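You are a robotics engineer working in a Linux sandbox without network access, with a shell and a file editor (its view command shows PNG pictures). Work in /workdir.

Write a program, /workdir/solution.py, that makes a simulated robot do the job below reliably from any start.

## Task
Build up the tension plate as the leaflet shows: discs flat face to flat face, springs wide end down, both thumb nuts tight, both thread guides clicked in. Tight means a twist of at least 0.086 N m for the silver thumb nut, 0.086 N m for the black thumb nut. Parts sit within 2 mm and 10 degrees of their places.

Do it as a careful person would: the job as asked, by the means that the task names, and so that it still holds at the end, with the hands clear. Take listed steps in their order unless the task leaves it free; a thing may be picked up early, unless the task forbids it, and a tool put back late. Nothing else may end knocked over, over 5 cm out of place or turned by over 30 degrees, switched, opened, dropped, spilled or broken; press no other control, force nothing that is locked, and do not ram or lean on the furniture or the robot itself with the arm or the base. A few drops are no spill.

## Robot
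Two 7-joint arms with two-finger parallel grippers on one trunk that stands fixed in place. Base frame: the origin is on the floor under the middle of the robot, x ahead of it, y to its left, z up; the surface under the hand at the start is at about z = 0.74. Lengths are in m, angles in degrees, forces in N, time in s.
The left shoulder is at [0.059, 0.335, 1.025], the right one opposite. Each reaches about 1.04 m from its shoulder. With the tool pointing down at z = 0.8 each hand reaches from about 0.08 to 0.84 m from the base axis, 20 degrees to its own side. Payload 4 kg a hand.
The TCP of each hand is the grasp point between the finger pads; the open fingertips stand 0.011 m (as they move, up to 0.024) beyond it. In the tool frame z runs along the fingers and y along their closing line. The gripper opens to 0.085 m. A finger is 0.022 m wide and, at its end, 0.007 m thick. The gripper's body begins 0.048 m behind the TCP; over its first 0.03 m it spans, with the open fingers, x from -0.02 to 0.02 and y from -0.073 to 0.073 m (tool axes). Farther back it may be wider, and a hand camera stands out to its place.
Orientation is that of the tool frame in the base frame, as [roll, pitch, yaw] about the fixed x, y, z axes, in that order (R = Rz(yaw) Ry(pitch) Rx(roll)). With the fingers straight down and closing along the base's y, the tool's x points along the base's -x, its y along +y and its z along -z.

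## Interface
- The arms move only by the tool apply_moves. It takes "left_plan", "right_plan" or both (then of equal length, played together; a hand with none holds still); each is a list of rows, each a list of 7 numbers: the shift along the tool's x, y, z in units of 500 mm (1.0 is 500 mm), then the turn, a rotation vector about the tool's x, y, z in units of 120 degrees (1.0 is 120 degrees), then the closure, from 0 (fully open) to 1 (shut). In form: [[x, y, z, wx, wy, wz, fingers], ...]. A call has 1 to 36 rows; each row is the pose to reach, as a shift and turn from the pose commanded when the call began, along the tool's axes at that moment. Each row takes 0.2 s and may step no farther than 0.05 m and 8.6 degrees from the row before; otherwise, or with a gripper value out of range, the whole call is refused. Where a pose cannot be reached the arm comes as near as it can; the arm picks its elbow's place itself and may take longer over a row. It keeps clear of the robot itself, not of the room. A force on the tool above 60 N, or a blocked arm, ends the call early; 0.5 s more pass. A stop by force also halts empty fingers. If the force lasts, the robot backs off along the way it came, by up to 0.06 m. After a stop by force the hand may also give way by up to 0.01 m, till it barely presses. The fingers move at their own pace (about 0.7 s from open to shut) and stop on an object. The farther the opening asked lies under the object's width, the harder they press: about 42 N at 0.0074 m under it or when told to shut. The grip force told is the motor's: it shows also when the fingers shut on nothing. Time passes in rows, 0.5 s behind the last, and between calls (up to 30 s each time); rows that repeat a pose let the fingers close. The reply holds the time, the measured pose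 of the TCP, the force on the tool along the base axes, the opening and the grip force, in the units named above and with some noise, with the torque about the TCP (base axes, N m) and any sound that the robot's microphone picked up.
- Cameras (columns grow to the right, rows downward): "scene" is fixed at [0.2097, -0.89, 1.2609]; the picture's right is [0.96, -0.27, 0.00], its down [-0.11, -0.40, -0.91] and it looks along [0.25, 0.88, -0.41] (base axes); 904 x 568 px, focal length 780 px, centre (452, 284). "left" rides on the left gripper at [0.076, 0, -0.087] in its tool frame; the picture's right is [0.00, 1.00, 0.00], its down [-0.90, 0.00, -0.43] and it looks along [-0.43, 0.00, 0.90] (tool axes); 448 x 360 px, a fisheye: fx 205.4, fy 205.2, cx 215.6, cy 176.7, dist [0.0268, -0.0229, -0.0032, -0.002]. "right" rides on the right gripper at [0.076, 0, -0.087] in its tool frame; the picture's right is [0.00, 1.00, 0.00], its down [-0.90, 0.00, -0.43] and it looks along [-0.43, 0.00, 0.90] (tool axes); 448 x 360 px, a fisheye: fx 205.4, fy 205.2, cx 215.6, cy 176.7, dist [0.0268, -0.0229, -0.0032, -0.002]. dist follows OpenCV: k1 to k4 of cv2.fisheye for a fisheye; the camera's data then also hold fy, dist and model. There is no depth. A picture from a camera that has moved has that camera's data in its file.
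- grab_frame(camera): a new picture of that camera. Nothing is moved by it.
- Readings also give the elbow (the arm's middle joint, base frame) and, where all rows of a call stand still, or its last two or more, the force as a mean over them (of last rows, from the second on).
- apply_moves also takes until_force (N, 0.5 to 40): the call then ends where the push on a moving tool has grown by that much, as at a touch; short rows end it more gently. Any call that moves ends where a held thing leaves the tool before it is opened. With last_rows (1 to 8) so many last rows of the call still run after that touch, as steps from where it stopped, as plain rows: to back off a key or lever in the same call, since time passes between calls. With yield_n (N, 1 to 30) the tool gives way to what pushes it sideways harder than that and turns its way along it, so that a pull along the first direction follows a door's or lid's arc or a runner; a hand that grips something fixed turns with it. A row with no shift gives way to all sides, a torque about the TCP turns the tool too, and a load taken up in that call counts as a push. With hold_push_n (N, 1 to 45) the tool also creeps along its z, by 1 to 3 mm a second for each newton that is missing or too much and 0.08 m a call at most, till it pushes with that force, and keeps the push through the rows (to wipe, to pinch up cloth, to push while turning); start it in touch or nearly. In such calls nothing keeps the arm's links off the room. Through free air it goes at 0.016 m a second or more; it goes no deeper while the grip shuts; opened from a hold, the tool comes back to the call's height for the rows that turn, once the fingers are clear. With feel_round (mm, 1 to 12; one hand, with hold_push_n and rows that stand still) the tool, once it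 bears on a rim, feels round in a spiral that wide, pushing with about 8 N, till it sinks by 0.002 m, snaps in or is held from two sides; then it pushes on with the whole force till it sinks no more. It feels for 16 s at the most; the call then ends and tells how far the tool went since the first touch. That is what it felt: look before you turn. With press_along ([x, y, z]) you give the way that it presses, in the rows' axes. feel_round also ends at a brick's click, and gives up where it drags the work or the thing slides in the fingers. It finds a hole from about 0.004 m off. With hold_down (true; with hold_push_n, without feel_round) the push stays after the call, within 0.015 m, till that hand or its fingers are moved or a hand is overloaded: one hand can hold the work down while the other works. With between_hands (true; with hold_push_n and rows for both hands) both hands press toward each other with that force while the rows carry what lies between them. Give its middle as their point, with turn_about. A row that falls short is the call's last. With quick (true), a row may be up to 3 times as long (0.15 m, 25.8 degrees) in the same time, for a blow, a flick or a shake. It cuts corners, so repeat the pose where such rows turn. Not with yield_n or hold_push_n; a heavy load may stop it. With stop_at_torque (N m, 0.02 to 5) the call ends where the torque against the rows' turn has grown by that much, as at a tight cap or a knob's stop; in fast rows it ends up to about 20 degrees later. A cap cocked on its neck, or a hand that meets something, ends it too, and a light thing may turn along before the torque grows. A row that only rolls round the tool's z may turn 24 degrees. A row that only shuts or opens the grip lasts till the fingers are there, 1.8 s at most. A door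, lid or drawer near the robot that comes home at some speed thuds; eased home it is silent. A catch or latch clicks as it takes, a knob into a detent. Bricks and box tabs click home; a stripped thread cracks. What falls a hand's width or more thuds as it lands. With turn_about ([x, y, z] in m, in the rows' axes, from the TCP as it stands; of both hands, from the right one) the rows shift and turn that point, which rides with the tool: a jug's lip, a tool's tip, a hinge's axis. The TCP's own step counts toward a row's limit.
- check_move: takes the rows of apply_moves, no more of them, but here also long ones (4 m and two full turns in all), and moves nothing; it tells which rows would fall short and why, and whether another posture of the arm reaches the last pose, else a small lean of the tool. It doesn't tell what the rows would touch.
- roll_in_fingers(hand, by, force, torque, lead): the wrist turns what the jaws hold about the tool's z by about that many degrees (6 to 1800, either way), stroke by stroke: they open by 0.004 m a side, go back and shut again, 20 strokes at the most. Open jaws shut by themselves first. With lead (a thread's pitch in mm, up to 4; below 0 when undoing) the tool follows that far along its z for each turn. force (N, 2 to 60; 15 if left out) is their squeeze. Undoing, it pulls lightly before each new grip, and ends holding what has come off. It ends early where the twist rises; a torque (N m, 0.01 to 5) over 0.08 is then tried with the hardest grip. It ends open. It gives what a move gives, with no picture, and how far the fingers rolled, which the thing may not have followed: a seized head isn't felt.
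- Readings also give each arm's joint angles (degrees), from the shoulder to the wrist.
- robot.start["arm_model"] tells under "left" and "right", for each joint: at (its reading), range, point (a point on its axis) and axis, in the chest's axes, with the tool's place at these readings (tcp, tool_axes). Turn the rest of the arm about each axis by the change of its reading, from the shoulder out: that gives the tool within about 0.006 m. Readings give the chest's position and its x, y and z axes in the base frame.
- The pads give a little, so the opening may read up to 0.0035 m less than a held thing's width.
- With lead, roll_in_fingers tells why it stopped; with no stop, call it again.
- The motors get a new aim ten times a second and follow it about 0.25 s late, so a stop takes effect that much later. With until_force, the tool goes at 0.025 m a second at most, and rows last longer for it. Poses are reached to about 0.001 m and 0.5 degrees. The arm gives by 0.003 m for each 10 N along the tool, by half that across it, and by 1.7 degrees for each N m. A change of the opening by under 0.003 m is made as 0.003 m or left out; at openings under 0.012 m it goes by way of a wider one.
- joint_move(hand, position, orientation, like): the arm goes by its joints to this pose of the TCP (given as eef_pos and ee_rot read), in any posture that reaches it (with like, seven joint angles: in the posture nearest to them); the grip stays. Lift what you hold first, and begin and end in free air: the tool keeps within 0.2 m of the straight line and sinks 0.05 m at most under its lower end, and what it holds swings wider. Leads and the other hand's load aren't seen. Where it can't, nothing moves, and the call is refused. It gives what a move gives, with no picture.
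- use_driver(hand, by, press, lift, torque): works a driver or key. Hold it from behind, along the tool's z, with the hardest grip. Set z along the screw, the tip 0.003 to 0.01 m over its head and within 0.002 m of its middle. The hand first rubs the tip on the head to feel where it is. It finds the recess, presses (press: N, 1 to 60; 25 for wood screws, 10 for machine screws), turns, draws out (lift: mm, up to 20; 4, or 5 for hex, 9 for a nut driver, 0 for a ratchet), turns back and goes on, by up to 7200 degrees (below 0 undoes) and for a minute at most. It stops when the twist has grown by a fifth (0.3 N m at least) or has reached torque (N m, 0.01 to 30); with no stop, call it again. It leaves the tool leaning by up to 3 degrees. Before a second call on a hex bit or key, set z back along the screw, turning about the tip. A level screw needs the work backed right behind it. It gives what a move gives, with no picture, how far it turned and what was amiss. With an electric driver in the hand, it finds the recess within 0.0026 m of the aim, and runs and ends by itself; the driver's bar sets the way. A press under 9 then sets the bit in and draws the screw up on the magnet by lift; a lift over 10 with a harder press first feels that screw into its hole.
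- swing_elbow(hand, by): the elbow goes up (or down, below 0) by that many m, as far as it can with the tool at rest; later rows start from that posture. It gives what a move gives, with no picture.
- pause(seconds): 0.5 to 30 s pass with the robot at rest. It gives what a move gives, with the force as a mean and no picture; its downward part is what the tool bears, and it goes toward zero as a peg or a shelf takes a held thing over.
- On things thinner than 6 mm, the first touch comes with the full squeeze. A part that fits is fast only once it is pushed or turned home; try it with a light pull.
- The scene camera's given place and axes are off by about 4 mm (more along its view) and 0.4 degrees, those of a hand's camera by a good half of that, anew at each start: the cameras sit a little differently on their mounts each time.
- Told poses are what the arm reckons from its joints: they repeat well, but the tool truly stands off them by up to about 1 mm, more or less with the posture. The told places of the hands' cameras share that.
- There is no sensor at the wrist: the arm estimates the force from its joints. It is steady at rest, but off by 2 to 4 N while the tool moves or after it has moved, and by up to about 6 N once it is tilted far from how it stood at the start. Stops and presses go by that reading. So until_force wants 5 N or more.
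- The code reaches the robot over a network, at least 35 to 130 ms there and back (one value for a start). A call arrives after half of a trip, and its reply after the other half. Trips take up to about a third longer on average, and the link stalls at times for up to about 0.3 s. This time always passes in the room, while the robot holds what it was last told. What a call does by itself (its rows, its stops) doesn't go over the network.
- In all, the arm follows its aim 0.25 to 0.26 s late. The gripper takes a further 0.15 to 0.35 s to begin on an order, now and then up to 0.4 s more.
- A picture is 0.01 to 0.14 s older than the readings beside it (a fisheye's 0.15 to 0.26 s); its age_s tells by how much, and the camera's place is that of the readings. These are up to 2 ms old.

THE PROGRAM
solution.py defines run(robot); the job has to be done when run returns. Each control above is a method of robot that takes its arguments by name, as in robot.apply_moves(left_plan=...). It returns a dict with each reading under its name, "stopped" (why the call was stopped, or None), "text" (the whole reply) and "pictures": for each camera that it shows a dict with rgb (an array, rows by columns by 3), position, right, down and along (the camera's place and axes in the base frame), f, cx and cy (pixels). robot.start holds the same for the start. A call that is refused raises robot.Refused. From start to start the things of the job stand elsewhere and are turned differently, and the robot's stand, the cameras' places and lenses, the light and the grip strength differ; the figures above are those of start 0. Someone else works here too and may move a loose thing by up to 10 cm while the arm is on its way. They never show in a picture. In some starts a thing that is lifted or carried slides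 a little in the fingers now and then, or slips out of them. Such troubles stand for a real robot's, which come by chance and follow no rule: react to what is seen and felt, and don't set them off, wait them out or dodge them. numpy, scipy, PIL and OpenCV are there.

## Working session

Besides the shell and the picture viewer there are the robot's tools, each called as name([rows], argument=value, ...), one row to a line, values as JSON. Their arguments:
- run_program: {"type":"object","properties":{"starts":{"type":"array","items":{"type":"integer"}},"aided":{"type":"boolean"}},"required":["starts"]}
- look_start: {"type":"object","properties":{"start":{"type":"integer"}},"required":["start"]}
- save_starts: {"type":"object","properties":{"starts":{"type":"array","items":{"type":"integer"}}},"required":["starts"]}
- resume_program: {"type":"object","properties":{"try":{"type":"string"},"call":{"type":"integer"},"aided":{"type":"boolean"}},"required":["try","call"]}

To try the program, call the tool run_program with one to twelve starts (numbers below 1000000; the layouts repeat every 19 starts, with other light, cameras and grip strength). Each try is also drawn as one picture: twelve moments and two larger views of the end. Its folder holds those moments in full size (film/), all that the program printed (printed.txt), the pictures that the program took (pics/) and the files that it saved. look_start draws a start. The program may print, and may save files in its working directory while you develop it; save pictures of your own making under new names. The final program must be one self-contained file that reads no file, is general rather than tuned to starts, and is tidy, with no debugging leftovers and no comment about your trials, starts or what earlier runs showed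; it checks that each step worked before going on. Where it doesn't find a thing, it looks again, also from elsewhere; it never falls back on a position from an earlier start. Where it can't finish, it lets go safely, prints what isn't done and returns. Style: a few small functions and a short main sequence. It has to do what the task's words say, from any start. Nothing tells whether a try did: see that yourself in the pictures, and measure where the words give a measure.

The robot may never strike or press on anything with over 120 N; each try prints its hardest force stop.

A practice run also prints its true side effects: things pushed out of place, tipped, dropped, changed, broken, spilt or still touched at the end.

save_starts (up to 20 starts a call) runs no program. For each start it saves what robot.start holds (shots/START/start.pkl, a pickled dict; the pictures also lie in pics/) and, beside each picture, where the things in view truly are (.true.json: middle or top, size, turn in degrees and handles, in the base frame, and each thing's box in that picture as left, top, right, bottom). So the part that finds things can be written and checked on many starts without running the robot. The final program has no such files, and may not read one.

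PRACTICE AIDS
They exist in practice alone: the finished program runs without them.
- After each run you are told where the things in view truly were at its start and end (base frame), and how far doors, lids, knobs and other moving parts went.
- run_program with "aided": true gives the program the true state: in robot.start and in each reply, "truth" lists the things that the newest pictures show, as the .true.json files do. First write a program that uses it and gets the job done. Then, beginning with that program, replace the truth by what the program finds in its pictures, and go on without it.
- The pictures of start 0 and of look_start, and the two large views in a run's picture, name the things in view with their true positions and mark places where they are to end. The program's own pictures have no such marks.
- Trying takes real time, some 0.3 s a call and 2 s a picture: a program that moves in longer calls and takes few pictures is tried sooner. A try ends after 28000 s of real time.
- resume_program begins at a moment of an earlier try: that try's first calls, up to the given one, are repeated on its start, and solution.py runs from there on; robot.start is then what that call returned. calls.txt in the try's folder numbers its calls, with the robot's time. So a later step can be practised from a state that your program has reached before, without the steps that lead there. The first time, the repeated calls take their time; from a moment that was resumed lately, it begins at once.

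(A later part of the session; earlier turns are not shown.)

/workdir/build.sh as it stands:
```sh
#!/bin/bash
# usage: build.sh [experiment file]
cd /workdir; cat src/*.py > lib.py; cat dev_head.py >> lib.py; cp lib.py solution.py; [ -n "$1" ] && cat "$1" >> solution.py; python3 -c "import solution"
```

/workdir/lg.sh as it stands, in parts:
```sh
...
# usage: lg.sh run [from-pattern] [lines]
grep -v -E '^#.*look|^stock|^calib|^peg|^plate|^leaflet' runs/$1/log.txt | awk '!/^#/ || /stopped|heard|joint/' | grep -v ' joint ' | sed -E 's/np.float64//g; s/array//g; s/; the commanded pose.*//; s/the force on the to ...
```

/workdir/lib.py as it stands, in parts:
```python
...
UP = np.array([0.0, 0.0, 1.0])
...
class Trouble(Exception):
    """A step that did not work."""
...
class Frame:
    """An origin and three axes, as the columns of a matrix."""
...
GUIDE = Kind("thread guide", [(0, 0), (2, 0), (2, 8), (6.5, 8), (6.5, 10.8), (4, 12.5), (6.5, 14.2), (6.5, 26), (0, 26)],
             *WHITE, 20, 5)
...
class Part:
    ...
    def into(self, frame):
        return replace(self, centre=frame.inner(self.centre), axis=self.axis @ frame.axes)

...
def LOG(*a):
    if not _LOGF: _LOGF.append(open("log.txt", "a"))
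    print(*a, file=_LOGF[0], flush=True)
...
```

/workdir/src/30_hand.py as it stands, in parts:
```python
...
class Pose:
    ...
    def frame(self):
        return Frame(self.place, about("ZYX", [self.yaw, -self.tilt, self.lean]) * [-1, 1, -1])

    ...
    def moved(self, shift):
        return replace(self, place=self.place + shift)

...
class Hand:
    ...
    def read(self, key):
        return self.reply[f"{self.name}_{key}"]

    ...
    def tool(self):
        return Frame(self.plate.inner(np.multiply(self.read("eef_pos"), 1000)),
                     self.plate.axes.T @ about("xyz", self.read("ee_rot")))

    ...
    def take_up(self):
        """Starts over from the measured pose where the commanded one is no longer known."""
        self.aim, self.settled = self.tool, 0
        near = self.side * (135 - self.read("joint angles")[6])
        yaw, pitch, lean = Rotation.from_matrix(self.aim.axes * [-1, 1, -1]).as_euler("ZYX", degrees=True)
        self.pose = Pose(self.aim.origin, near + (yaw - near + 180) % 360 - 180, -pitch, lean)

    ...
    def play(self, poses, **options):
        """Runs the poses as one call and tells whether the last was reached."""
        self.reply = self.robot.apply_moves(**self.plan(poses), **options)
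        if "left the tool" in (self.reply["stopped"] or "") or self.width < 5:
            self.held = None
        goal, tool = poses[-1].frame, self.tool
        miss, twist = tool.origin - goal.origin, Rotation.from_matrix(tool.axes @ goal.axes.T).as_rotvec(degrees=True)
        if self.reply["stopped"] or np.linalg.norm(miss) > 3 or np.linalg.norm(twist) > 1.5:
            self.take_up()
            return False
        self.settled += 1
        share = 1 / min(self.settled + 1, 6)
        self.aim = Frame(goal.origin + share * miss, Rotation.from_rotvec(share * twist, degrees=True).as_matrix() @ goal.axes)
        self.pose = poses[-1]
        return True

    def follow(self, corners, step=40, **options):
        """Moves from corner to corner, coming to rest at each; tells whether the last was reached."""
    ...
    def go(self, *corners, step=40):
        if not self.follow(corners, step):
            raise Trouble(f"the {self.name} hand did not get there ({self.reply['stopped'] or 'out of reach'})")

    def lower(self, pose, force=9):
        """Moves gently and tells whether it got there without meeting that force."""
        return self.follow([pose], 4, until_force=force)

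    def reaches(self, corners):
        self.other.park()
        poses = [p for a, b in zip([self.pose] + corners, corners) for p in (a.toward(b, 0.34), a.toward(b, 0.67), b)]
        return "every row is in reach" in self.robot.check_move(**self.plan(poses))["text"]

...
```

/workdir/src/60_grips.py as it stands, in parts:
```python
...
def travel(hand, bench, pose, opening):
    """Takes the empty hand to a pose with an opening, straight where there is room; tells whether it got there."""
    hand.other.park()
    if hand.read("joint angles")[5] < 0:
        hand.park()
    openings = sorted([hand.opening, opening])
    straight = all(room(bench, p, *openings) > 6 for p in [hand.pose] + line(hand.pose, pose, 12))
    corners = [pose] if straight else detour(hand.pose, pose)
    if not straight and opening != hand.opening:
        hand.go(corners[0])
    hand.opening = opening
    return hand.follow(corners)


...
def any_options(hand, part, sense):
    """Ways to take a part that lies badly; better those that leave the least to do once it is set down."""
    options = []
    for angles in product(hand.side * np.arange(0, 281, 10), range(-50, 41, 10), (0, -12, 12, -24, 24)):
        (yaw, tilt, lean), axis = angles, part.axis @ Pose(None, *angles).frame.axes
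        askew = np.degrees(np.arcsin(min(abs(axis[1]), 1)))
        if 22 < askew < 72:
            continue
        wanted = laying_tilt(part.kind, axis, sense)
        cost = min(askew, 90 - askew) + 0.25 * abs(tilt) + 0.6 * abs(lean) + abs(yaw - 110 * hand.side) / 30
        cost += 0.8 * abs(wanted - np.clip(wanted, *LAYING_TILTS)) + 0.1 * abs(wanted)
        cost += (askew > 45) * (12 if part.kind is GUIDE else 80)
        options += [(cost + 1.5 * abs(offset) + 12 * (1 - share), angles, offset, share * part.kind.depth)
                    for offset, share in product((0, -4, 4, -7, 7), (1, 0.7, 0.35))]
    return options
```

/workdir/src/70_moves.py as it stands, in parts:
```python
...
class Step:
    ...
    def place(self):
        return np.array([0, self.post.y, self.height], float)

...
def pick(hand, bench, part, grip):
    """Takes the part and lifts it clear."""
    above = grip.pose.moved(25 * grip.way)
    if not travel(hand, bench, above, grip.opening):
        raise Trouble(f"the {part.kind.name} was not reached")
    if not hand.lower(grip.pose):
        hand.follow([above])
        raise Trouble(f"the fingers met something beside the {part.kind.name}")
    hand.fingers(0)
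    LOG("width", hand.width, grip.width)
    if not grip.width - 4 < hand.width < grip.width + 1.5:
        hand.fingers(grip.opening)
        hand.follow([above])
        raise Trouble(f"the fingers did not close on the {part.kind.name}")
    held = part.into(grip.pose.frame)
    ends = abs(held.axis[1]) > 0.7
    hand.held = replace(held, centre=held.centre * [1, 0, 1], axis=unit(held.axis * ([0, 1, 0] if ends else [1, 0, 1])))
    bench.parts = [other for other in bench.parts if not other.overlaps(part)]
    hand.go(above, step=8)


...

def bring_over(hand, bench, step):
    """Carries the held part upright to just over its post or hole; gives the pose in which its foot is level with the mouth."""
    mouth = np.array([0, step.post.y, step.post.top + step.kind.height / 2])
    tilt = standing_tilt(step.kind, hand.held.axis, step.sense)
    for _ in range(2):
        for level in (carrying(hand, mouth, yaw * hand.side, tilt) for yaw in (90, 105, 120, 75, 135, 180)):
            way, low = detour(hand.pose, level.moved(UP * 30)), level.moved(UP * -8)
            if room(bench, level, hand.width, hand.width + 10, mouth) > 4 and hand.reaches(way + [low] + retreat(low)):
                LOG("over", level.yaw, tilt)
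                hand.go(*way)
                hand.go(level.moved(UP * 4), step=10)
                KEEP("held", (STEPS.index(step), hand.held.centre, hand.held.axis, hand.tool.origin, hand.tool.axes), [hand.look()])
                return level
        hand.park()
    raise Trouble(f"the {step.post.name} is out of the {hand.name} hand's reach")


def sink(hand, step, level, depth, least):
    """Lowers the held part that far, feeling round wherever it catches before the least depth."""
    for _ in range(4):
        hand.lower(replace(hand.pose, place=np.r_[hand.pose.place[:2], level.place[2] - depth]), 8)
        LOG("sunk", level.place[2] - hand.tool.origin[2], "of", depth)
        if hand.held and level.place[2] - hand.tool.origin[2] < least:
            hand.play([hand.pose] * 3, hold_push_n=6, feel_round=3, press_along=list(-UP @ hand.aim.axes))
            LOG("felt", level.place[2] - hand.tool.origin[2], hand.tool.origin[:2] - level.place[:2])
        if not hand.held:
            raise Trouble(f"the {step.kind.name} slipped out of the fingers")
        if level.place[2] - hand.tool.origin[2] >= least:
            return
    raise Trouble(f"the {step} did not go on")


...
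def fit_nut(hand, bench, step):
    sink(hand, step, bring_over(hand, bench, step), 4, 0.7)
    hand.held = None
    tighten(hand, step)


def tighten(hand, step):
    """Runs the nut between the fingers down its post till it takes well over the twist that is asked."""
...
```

```bash
cd /workdir && grep -v look runs/018_start21/log.txt | sed -E 's/np.float64//g; s/array//g; s/; the commanded pose.*//; s/the force on the tool changed by as much as was asked/FORCE/; s/ j \[[^]]*\]//; s/ +/ /g; s/w 0.0[0-9]* [0-9.]*//' | awk '!/^#/ || /\{/' | cut -c1-260
```

```text
start [ 1.42 33.54 99.28] [(([ 1.22, 32.74, 81.38]), 159.0, 1)] [-0.8, -0.1, 1.4]
hover 1.4 0.4 [ 1.12 33.24 99.28] [(([ 1.22, 32.74, 81.38]), -171.0, 1)] [-0.5, -1.0, 1.9]
#5 t=1427.5 apply l n=7 {'until_force': 8} [0.4821, 0.0333, 0.8342] [179.8, 0.0, -59.7] F [0.6, -0.3, 0.5]  stopped in row 6 (left hand): FORCE
down [ 1.32 33.04 94.58] [(([ 1.22, 32.74, 76.38]), -171.0, 1)] [0.6, -0.3, 0.5]
#7 t=1436.6 apply l n=3 {'hold_push_n': 6, 'feel_round': 3} [0.4799, 0.0335, 0.8316] [179.3, -0.8, -59.9] F [0.0, -0.8, 1.5]  the left tool went since the first touch: [-0.0022, 0.0002, -0.0026] | stopped in row 3 (left hand): it sank and bears again, or is he
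felt [-0.88 33.24 91.98] [(([-0.78, 32.74, 74.38]), -172.0, 0)] [0.0, -0.8, 1.5]
#9 t=1440.3 apply l n=6 {'hold_push_n': 5} [0.4804, 0.0329, 0.8313] [179.7, -0.6, 179.8] F [-1.6, -1.6, 4.1]  
turned [-0.38 32.64 91.68] [(([-0.78, 32.74, 74.38]), 68.0, 0)] [-1.6, -1.6, 4.1]
#11 t=1441.8 apply l n=6 {'until_force': 6} [0.4804, 0.0329, 0.8313] [179.5, -0.7, -179.8] F [-0.6, -0.9, -1.0]  stopped in row 4 (left hand): FORCE
pulled free=False [-0.38 32.64 91.68] [(([-0.78, 32.74, 74.38]), 68.0, 0)] [-0.6, -0.9, -1.0]
unscrewed [-1.48 33.24 92.78] [(([-0.78, 32.74, 75.38]), -132.0, 0)] [-0.9, -1.6, -0.2]
#16 t=1447.8 apply l n=6 {'until_force': 6} [0.4796, 0.0338, 0.8374] [179.7, -0.8, -20.0] F [-0.3, 0.5, 0.4]  
pulled free=True [-1.18 33.54 97.78] [(([-0.78, 33.74, 80.38]), -132.0, 0)] [-0.3, 0.5, 0.4]
hover 0 0 [ 0.12 33.14 99.48] [(([ 0.22, 32.74, 82.38]), -172.0, 1)] [0.0, -0.6, 1.0]
#22 t=1455.2 apply l n=7 {'until_force': 8} [0.4802, 0.0332, 0.8313] [-180.0, -0.1, -59.9] F [-3.6, -0.7, 5.1]  
down [-0.58 32.94 91.68] [(([-0.78, 32.74, 74.38]), -172.0, 0)] [-3.6, -0.7, 5.1]
#24 t=1472.0 apply l n=3 {'hold_push_n': 6, 'feel_round': 3} [0.4803, 0.0332, 0.8308] [179.5, 0.0, -59.8] F [-3.2, 0.3, 8.6]  the left tool went since the first touch: [0.0001, 0.0001, -0.0005]
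felt [-0.48 32.94 91.18] [(([-0.78, 32.74, 74.38]), -172.0, 0)] [-3.2, 0.3, 8.6]
#26 t=1475.8 apply l n=6 {'hold_push_n': 5} [0.4801, 0.033, 0.8306] [179.9, -0.4, -179.8] F [-1.1, -0.4, 5.5]  
turned [-0.68 32.74 90.98] [(([-0.78, 32.74, 74.38]), 68.0, 0)] [-1.1, -0.4, 5.5]
#28 t=1477.2 apply l n=6 {'until_force': 6} [0.4801, 0.033, 0.8306] [179.9, -0.4, -179.6] F [-0.3, -1.2, 1.2]  stopped in row 4 (left hand): FORCE
pulled free=False [-0.68 32.74 90.98] [(([-0.78, 32.74, 74.38]), 68.0, 0)] [-0.3, -1.2, 1.2]
unscrewed [-0.58 32.74 91.18] [(([-0.78, 32.74, 74.38]), -133.0, 0)] [-3.3, 0.9, 8.4]
#33 t=1483.6 apply l n=6 {'until_force': 6} [0.4815, 0.0333, 0.8335] [180.0, -0.1, -19.7] F [-1.4, 0.3, -0.1]  
pulled free=True [ 0.72 33.04 93.88] [(([ 1.22, 32.74, 77.38]), -132.0, 0)] [-1.4, 0.3, -0.1]
hover 0 2 [-0.27 35.44 98.28] [(([ 0.23, 35.74, 81.38]), -172.0, 0)] [-0.2, -1.5, 1.2]
#39 t=1490.5 apply l n=7 {'until_force': 8} [0.4811, 0.0351, 0.8329] [-179.9, 0.0, -59.7] F [0.6, 0.0, 1.8]  stopped in row 5 (left hand): FORCE
down [ 0.33 34.84 93.28] [(([ 0.23, 34.74, 76.38]), -172.0, 0)] [0.6, 0.0, 1.8]
#41 t=1498.7 apply l n=3 {'hold_push_n': 6, 'feel_round': 3} [0.48, 0.0333, 0.8308] [179.7, -0.2, -59.8] F [-0.9, -1.2, 0.7]  the left tool went since the first touch: [-0.0013, -0.0017, -0.0021] | stopped in row 3 (left hand): it sank and bears again, or is h
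felt [-0.78 33.04 91.18] [(([-0.78, 32.74, 74.38]), -172.0, 0)] [-0.9, -1.2, 0.7]
#43 t=1502.4 apply l n=6 {'hold_push_n': 5} [0.4802, 0.033, 0.8305] [179.8, -0.1, -179.9] F [0.3, 0.1, 3.8]  
turned [-0.58 32.74 90.88] [(([-0.78, 32.74, 74.38]), 68.0, 0)] [0.3, 0.1, 3.8]
#45 t=1503.9 apply l n=6 {'until_force': 6} [0.4802, 0.033, 0.8305] [179.8, -0.1, -179.9] F [1.2, -0.7, 0.7]  stopped in row 4 (left hand): FORCE
pulled free=False [-0.58 32.74 90.88] [(([-0.78, 32.74, 74.38]), 68.0, 0)] [1.2, -0.7, 0.7]
unscrewed [-0.98 33.24 91.58] [(([-0.78, 32.74, 75.38]), -132.0, 0)] [-0.2, -0.5, 1.4]
#50 t=1510.2 apply l n=6 {'until_force': 6} [0.4797, 0.0337, 0.8363] [179.7, -0.3, -20.1] F [-0.9, -0.8, 1.2]  
pulled free=True [-1.08 33.44 96.68] [(([-0.78, 33.74, 80.38]), -133.0, 0)] [-0.9, -0.8, 1.2]
hover -2 0 [-2.08 32.75 99.28] [(([-1.78, 32.75, 82.38]), -172.0, 1)] [0.2, -0.1, 1.5]
#56 t=1517.0 apply l n=7 {'until_force': 8} [0.4798, 0.0332, 0.8311] [-179.6, 0.0, -59.8] F [0.8, -2.9, -3.1]  stopped in row 5 (left hand): FORCE
down [-0.98 32.94 91.48] [(([-0.78, 33.74, 75.38]), -172.0, 0)] [0.8, -2.9, -3.1]
#58 t=1534.2 apply l n=3 {'hold_push_n': 6, 'feel_round': 3} [0.4803, 0.0336, 0.831] [179.8, 1.0, -59.8] F [-7.0, -1.9, 8.6]  the left tool went since the first touch: [0.0002, 0.0002, 0.0]
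felt [-0.48 33.34 91.38] [(([-0.78, 32.74, 74.38]), -172.0, 1)] [-7.0, -1.9, 8.6]
#60 t=1538.0 apply l n=6 {'hold_push_n': 5} [0.4807, 0.0331, 0.8306] [179.9, -0.4, -179.6] F [-4.3, -1.8, 4.6]  
turned [-0.08 32.84 90.98] [(([-0.78, 32.74, 74.38]), 68.0, 0)] [-4.3, -1.8, 4.6]
#62 t=1539.4 apply l n=6 {'until_force': 6} [0.4809, 0.033, 0.8306] [179.9, -0.4, -179.6] F [0.0, -0.1, 1.3]  stopped in row 4 (left hand): FORCE
pulled free=False [ 0.12 32.74 90.98] [(([-0.78, 32.74, 74.38]), 68.0, 0)] [0.0, -0.1, 1.3]
unscrewed [-1.58 33.34 92.08] [(([-0.78, 32.74, 75.38]), -133.0, 0)] [-0.4, 0.3, 0.9]
#67 t=1545.8 apply l n=6 {'until_force': 6} [0.479, 0.0336, 0.8377] [-179.6, -0.2, -19.6] F [-0.1, -0.5, 0.8]  
pulled free=True [-1.78 33.35 98.08] [(([-0.78, 32.74, 81.38]), -132.0, 0)] [-0.1, -0.5, 0.8]
hover 0 -3 [-0.29 30.04 98.78] [(([ 0.21, 29.74, 82.38]), -172.0, 0)] [-0.7, -0.6, 0.1]
#73 t=1552.7 apply l n=7 {'until_force': 8} [0.4809, 0.0305, 0.8329] [179.9, 0.1, -59.8] F [-0.8, 0.7, 1.6]  stopped in row 5 (left hand): FORCE
down [ 0.11 30.24 93.28] [(([ 0.21, 29.74, 76.38]), -172.0, 0)] [-0.8, 0.7, 1.6]
#75 t=1561.1 apply l n=3 {'hold_push_n': 6, 'feel_round': 3} [0.48, 0.0336, 0.8307] [179.4, -0.3, -59.9] F [-0.6, -0.4, 0.6]  the left tool went since the first touch: [-0.0009, 0.0031, -0.0022] | stopped in row 3 (left hand): it sank and bears again, or is he
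felt [-0.78 33.34 91.08] [(([-0.78, 32.74, 74.38]), -172.0, 0)] [-0.6, -0.4, 0.6]
#77 t=1564.8 apply l n=6 {'hold_push_n': 5} [0.4806, 0.033, 0.8304] [179.5, -0.1, 180.0] F [-2.1, -1.9, 5.2]  
turned [-0.18 32.74 90.78] [(([-0.78, 32.74, 74.38]), 68.0, 0)] [-2.1, -1.9, 5.2]
#79 t=1566.2 apply l n=6 {'until_force': 6} [0.4806, 0.0329, 0.8304] [179.5, -0.2, 179.8] F [-0.4, -0.5, 0.8]  stopped in row 4 (left hand): FORCE
pulled free=False [-0.18 32.64 90.78] [(([-0.78, 32.74, 74.38]), 67.0, 0)] [-0.4, -0.5, 0.8]
unscrewed [-1.28 33.44 91.98] [(([-0.78, 32.74, 75.38]), -132.0, 0)] [0.8, 0.1, 1.5]
#84 t=1572.6 apply l n=6 {'until_force': 6} [0.4796, 0.0341, 0.8365] [179.5, -0.2, -20.0] F [0.7, 0.1, 0.4]  
pulled free=True [-1.18 33.84 96.88] [(([-0.78, 33.74, 80.38]), -133.0, 0)] [0.7, 0.1, 0.4]
hover 3 0 [ 3.22 33.53 99.08] [(([ 3.22, 33.73, 82.38]), -172.0, 1)] [-0.3, -1.1, 0.8]
#90 t=1580.1 apply l n=7 {'until_force': 8} [0.4838, 0.0332, 0.8328] [179.8, -0.1, -59.8] F [-0.8, -0.5, 7.9]  
down [ 3.02 32.93 93.18] [(([ 3.22, 32.73, 76.38]), -172.0, 0)] [-0.8, -0.5, 7.9]
#92 t=1588.4 apply l n=3 {'hold_push_n': 6, 'feel_round': 3} [0.4798, 0.0333, 0.8305] [179.8, -0.9, -60.1] F [0.2, -1.7, 1.1]  the left tool went since the first touch: [-0.004, 0.0002, -0.0022] | stopped in row 3 (left hand): it sank and bears again, or is he
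felt [-0.98 33.04 90.88] [(([-0.78, 32.74, 74.38]), -173.0, 0)] [0.2, -1.7, 1.1]
#94 t=1592.1 apply l n=6 {'hold_push_n': 5} [0.4801, 0.0329, 0.8302] [179.8, -0.9, 179.8] F [-0.2, -1.0, 5.3]  
turned [-0.68 32.64 90.58] [(([-0.78, 32.74, 74.38]), 67.0, 0)] [-0.2, -1.0, 5.3]
#96 t=1593.5 apply l n=6 {'until_force': 6} [0.4801, 0.0329, 0.8303] [179.8, -0.9, -180.0] F [0.6, -1.6, 1.8]  stopped in row 4 (left hand): FORCE
pulled free=False [-0.68 32.64 90.68] [(([-0.78, 32.74, 74.38]), 67.0, 0)] [0.6, -1.6, 1.8]
unscrewed [-1.48 33.04 91.28] [(([-0.78, 32.74, 75.38]), -133.0, 0)] [0.9, -1.2, 1.1]
#101 t=1600.0 apply l n=6 {'until_force': 6} [0.4797, 0.0335, 0.8359] [179.7, -1.1, -20.1] F [0.2, -0.3, 0.8]  
pulled free=True [-1.08 33.24 96.28] [(([-0.78, 32.74, 80.38]), -133.0, 0)] [0.2, -0.3, 0.8]
```

```bash
cd /workdir && cp -r src old/src_017 && python3 - <<'E'
def sub(f, *pairs):
    s=open(f).read()
    for a,b in pairs:
        assert s.count(a)==1,(f,a,s.count(a))
        s=s.replace(a,b)
    open(f,'w').write(s)
sub('src/30_hand.py',
('''        if self.reply["stopped"] or np.linalg.norm(miss) > 3 or np.linalg.norm(twist) > 1.5:
            self.take_up()
            return False
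        self.settled += 1
        share = 1 / min(self.settled + 1, 6)
        self.aim = Frame(goal.origin + share * miss, Rotation.from_rotvec(share * twist, degrees=True).as_matrix() @ goal.axes)
        self.pose = poses[-1]
        return True
''','''        there = not self.reply["stopped"] and np.linalg.norm(miss) < 3 and np.linalg.norm(twist) < 1.5
        held_back = "until_force" in options and not there
        if self.reply["stopped"] or "hold_push_n" in options or "out of reach" in self.reply["text"] or not (there or held_back):
            self.take_up()
        else:
            self.settled += 1
            share = 0 if held_back else 1 / min(self.settled + 1, 6)
            self.aim = Frame(goal.origin + share * miss, Rotation.from_rotvec(share * twist, degrees=True).as_matrix() @ goal.axes)
            self.pose = poses[-1]
        return there
'''),
('''    def lower(self, pose, force=9):
        """Moves gently and tells whether it got there without meeting that force."""
''','''    def line_up(self, pose):
        """Goes to a pose near by, and makes up for what it misses it by sideways."""
        for _ in range(3):
            self.go(pose, step=10)
            if np.linalg.norm((self.tool.origin - pose.place)[:2]) < 0.7:
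                return
            self.take_up()

    def lower(self, pose, force=9):
        """Moves gently and tells whether it got there without meeting that force."""
'''))
sub('src/60_grips.py',
('''    if not straight and opening != hand.opening:
        hand.go(corners[0])
''','''    if not straight and opening != hand.opening and not hand.follow(corners[:1]):
        return False
'''),
('''        if 22 < askew < 72:
            continue
        wanted''','''        wanted'''),
('''        cost += (askew > 45) * (12 if part.kind is GUIDE else 80)
''','''        cost += (askew > 45) * (12 if part.kind is GUIDE else 80) + 120 * (22 < askew < 72)
'''),
("(1, 0.7, 0.35))]","(1, 0.7, 0.35, -0.5))]"))
sub('src/70_moves.py',
('''    if not hand.lower(grip.pose):
''','''    hand.line_up(above)
    if not hand.lower(grip.pose):
'''),
('''    LOG("width", hand.width, grip.width)
    if not grip.width - 4 < hand.width < grip.width + 1.5:
''','''    LOG("width", hand.width, grip.width)
    held = part.into(Frame(hand.tool.origin, grip.pose.frame.axes))
    askew = 0.37 < abs(held.axis[1]) < 0.95
    if not (5 < hand.width < grip.opening - 3 if askew else grip.width - 4 < hand.width < grip.width + 1.5):
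'''),
('''    held = part.into(grip.pose.frame)
''',''),
('''                hand.go(level.moved(UP * 4), step=10)
''','''                hand.line_up(level.moved(UP * 4))
'''),
('''def bring_over(hand, bench, step):
''','''def bring_over(hand, bench, step, yaws=(90, 105, 120, 75, 135, 180)):
'''),
("for yaw in (90, 105, 120, 75, 135, 180)):","for yaw in yaws):"),
('''            hand.play([hand.pose] * 3, hold_push_n=6, feel_round=3, press_along=list(-UP @ hand.aim.axes))
''','''            hand.feel_round()
'''),
('''    sink(hand, step, bring_over(hand, bench, step), 4, 0.7)
    hand.held = None
    tighten(hand, step)
''','''    """Starts the nut on its thread without letting go, makes sure by a light pull that it has caught, and tightens it."""
    level = bring_over(hand, bench, step, (60 + 60 * hand.side, 105, 90))
    for _ in range(3):
        hand.lower(level.moved(UP * -5), 8)
        hand.feel_round()
        seated = hand.pose
        hand.play([replace(seated, yaw=seated.yaw - turn) for turn in range(20, 121, 20)], hold_push_n=5)
        LOG("started", level.place[2] - hand.tool.origin[2], seated.place[:2] - level.place[:2], hand.pose.yaw - seated.yaw)
        if not hand.held:
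            raise Trouble(f"the {step.kind.name} slipped out of the fingers")
        seated = hand.pose
        if not hand.lower(seated.moved(UP * 7), 6):
            hand.held = None
            return tighten(hand, step)
        LOG("not caught")
        hand.go(level.moved(UP * 4))
    raise Trouble(f"the {step} did not catch its thread")
'''))
sub('src/30_hand.py',
('''    def reaches(self, corners):
''','''    def feel_round(self):
        """Presses the held part down and feels round for the place where it sinks."""
        self.play([self.pose] * 3, hold_push_n=6, feel_round=3, press_along=list(-UP @ self.aim.axes))

    def reaches(self, corners):
'''))
E
./build.sh; grep -n "def fit_nut" -A22 src/70_moves.py
```

```text
168:def fit_nut(hand, bench, step):
169-    """Starts the nut on its thread without letting go, makes sure by a light pull that it has caught, and tightens it."""
170-    level = bring_over(hand, bench, step, (60 + 60 * hand.side, 105, 90))
171-    for _ in range(3):
172-        hand.lower(level.moved(UP * -5), 8)
173-        hand.feel_round()
174-        seated = hand.pose
175-        hand.play([replace(seated, yaw=seated.yaw - turn) for turn in range(20, 121, 20)], hold_push_n=5)
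176-        LOG("started", level.place[2] - hand.tool.origin[2], seated.place[:2] - level.place[:2], hand.pose.yaw - seated.yaw)
177-        if not hand.held:
178-            raise Trouble(f"the {step.kind.name} slipped out of the fingers")
179-        seated = hand.pose
180-        if not hand.lower(seated.moved(UP * 7), 6):
181-            hand.held = None
182-            return tighten(hand, step)
183-        LOG("not caught")
184-        hand.go(level.moved(UP * 4))
185-    raise Trouble(f"the {step} did not catch its thread")
186-
187-
188-def tighten(hand, step):
189-    """Runs the nut between the fingers down its post till it takes well over the twist that is asked."""
190-    start = hand.tool.origin[2]
```

```bash
cd /workdir && python3 - <<'E'
s=open('src/70_moves.py').read()
s=s.replace('''        seated = hand.pose
        if not hand.lower(seated.moved(UP * 7), 6):
            hand.held = None
''','''        hand.lower(hand.pose.moved(UP * 8), 6)
        if hand.reply["stopped"]:
            hand.held = None
''')
open('src/70_moves.py','w').write(s)
E
./build.sh; du -sh runs; df -h . | tail -1
```

```text
4.3G	runs
/dev/vda        252G  5.8G   76G   8% /
```

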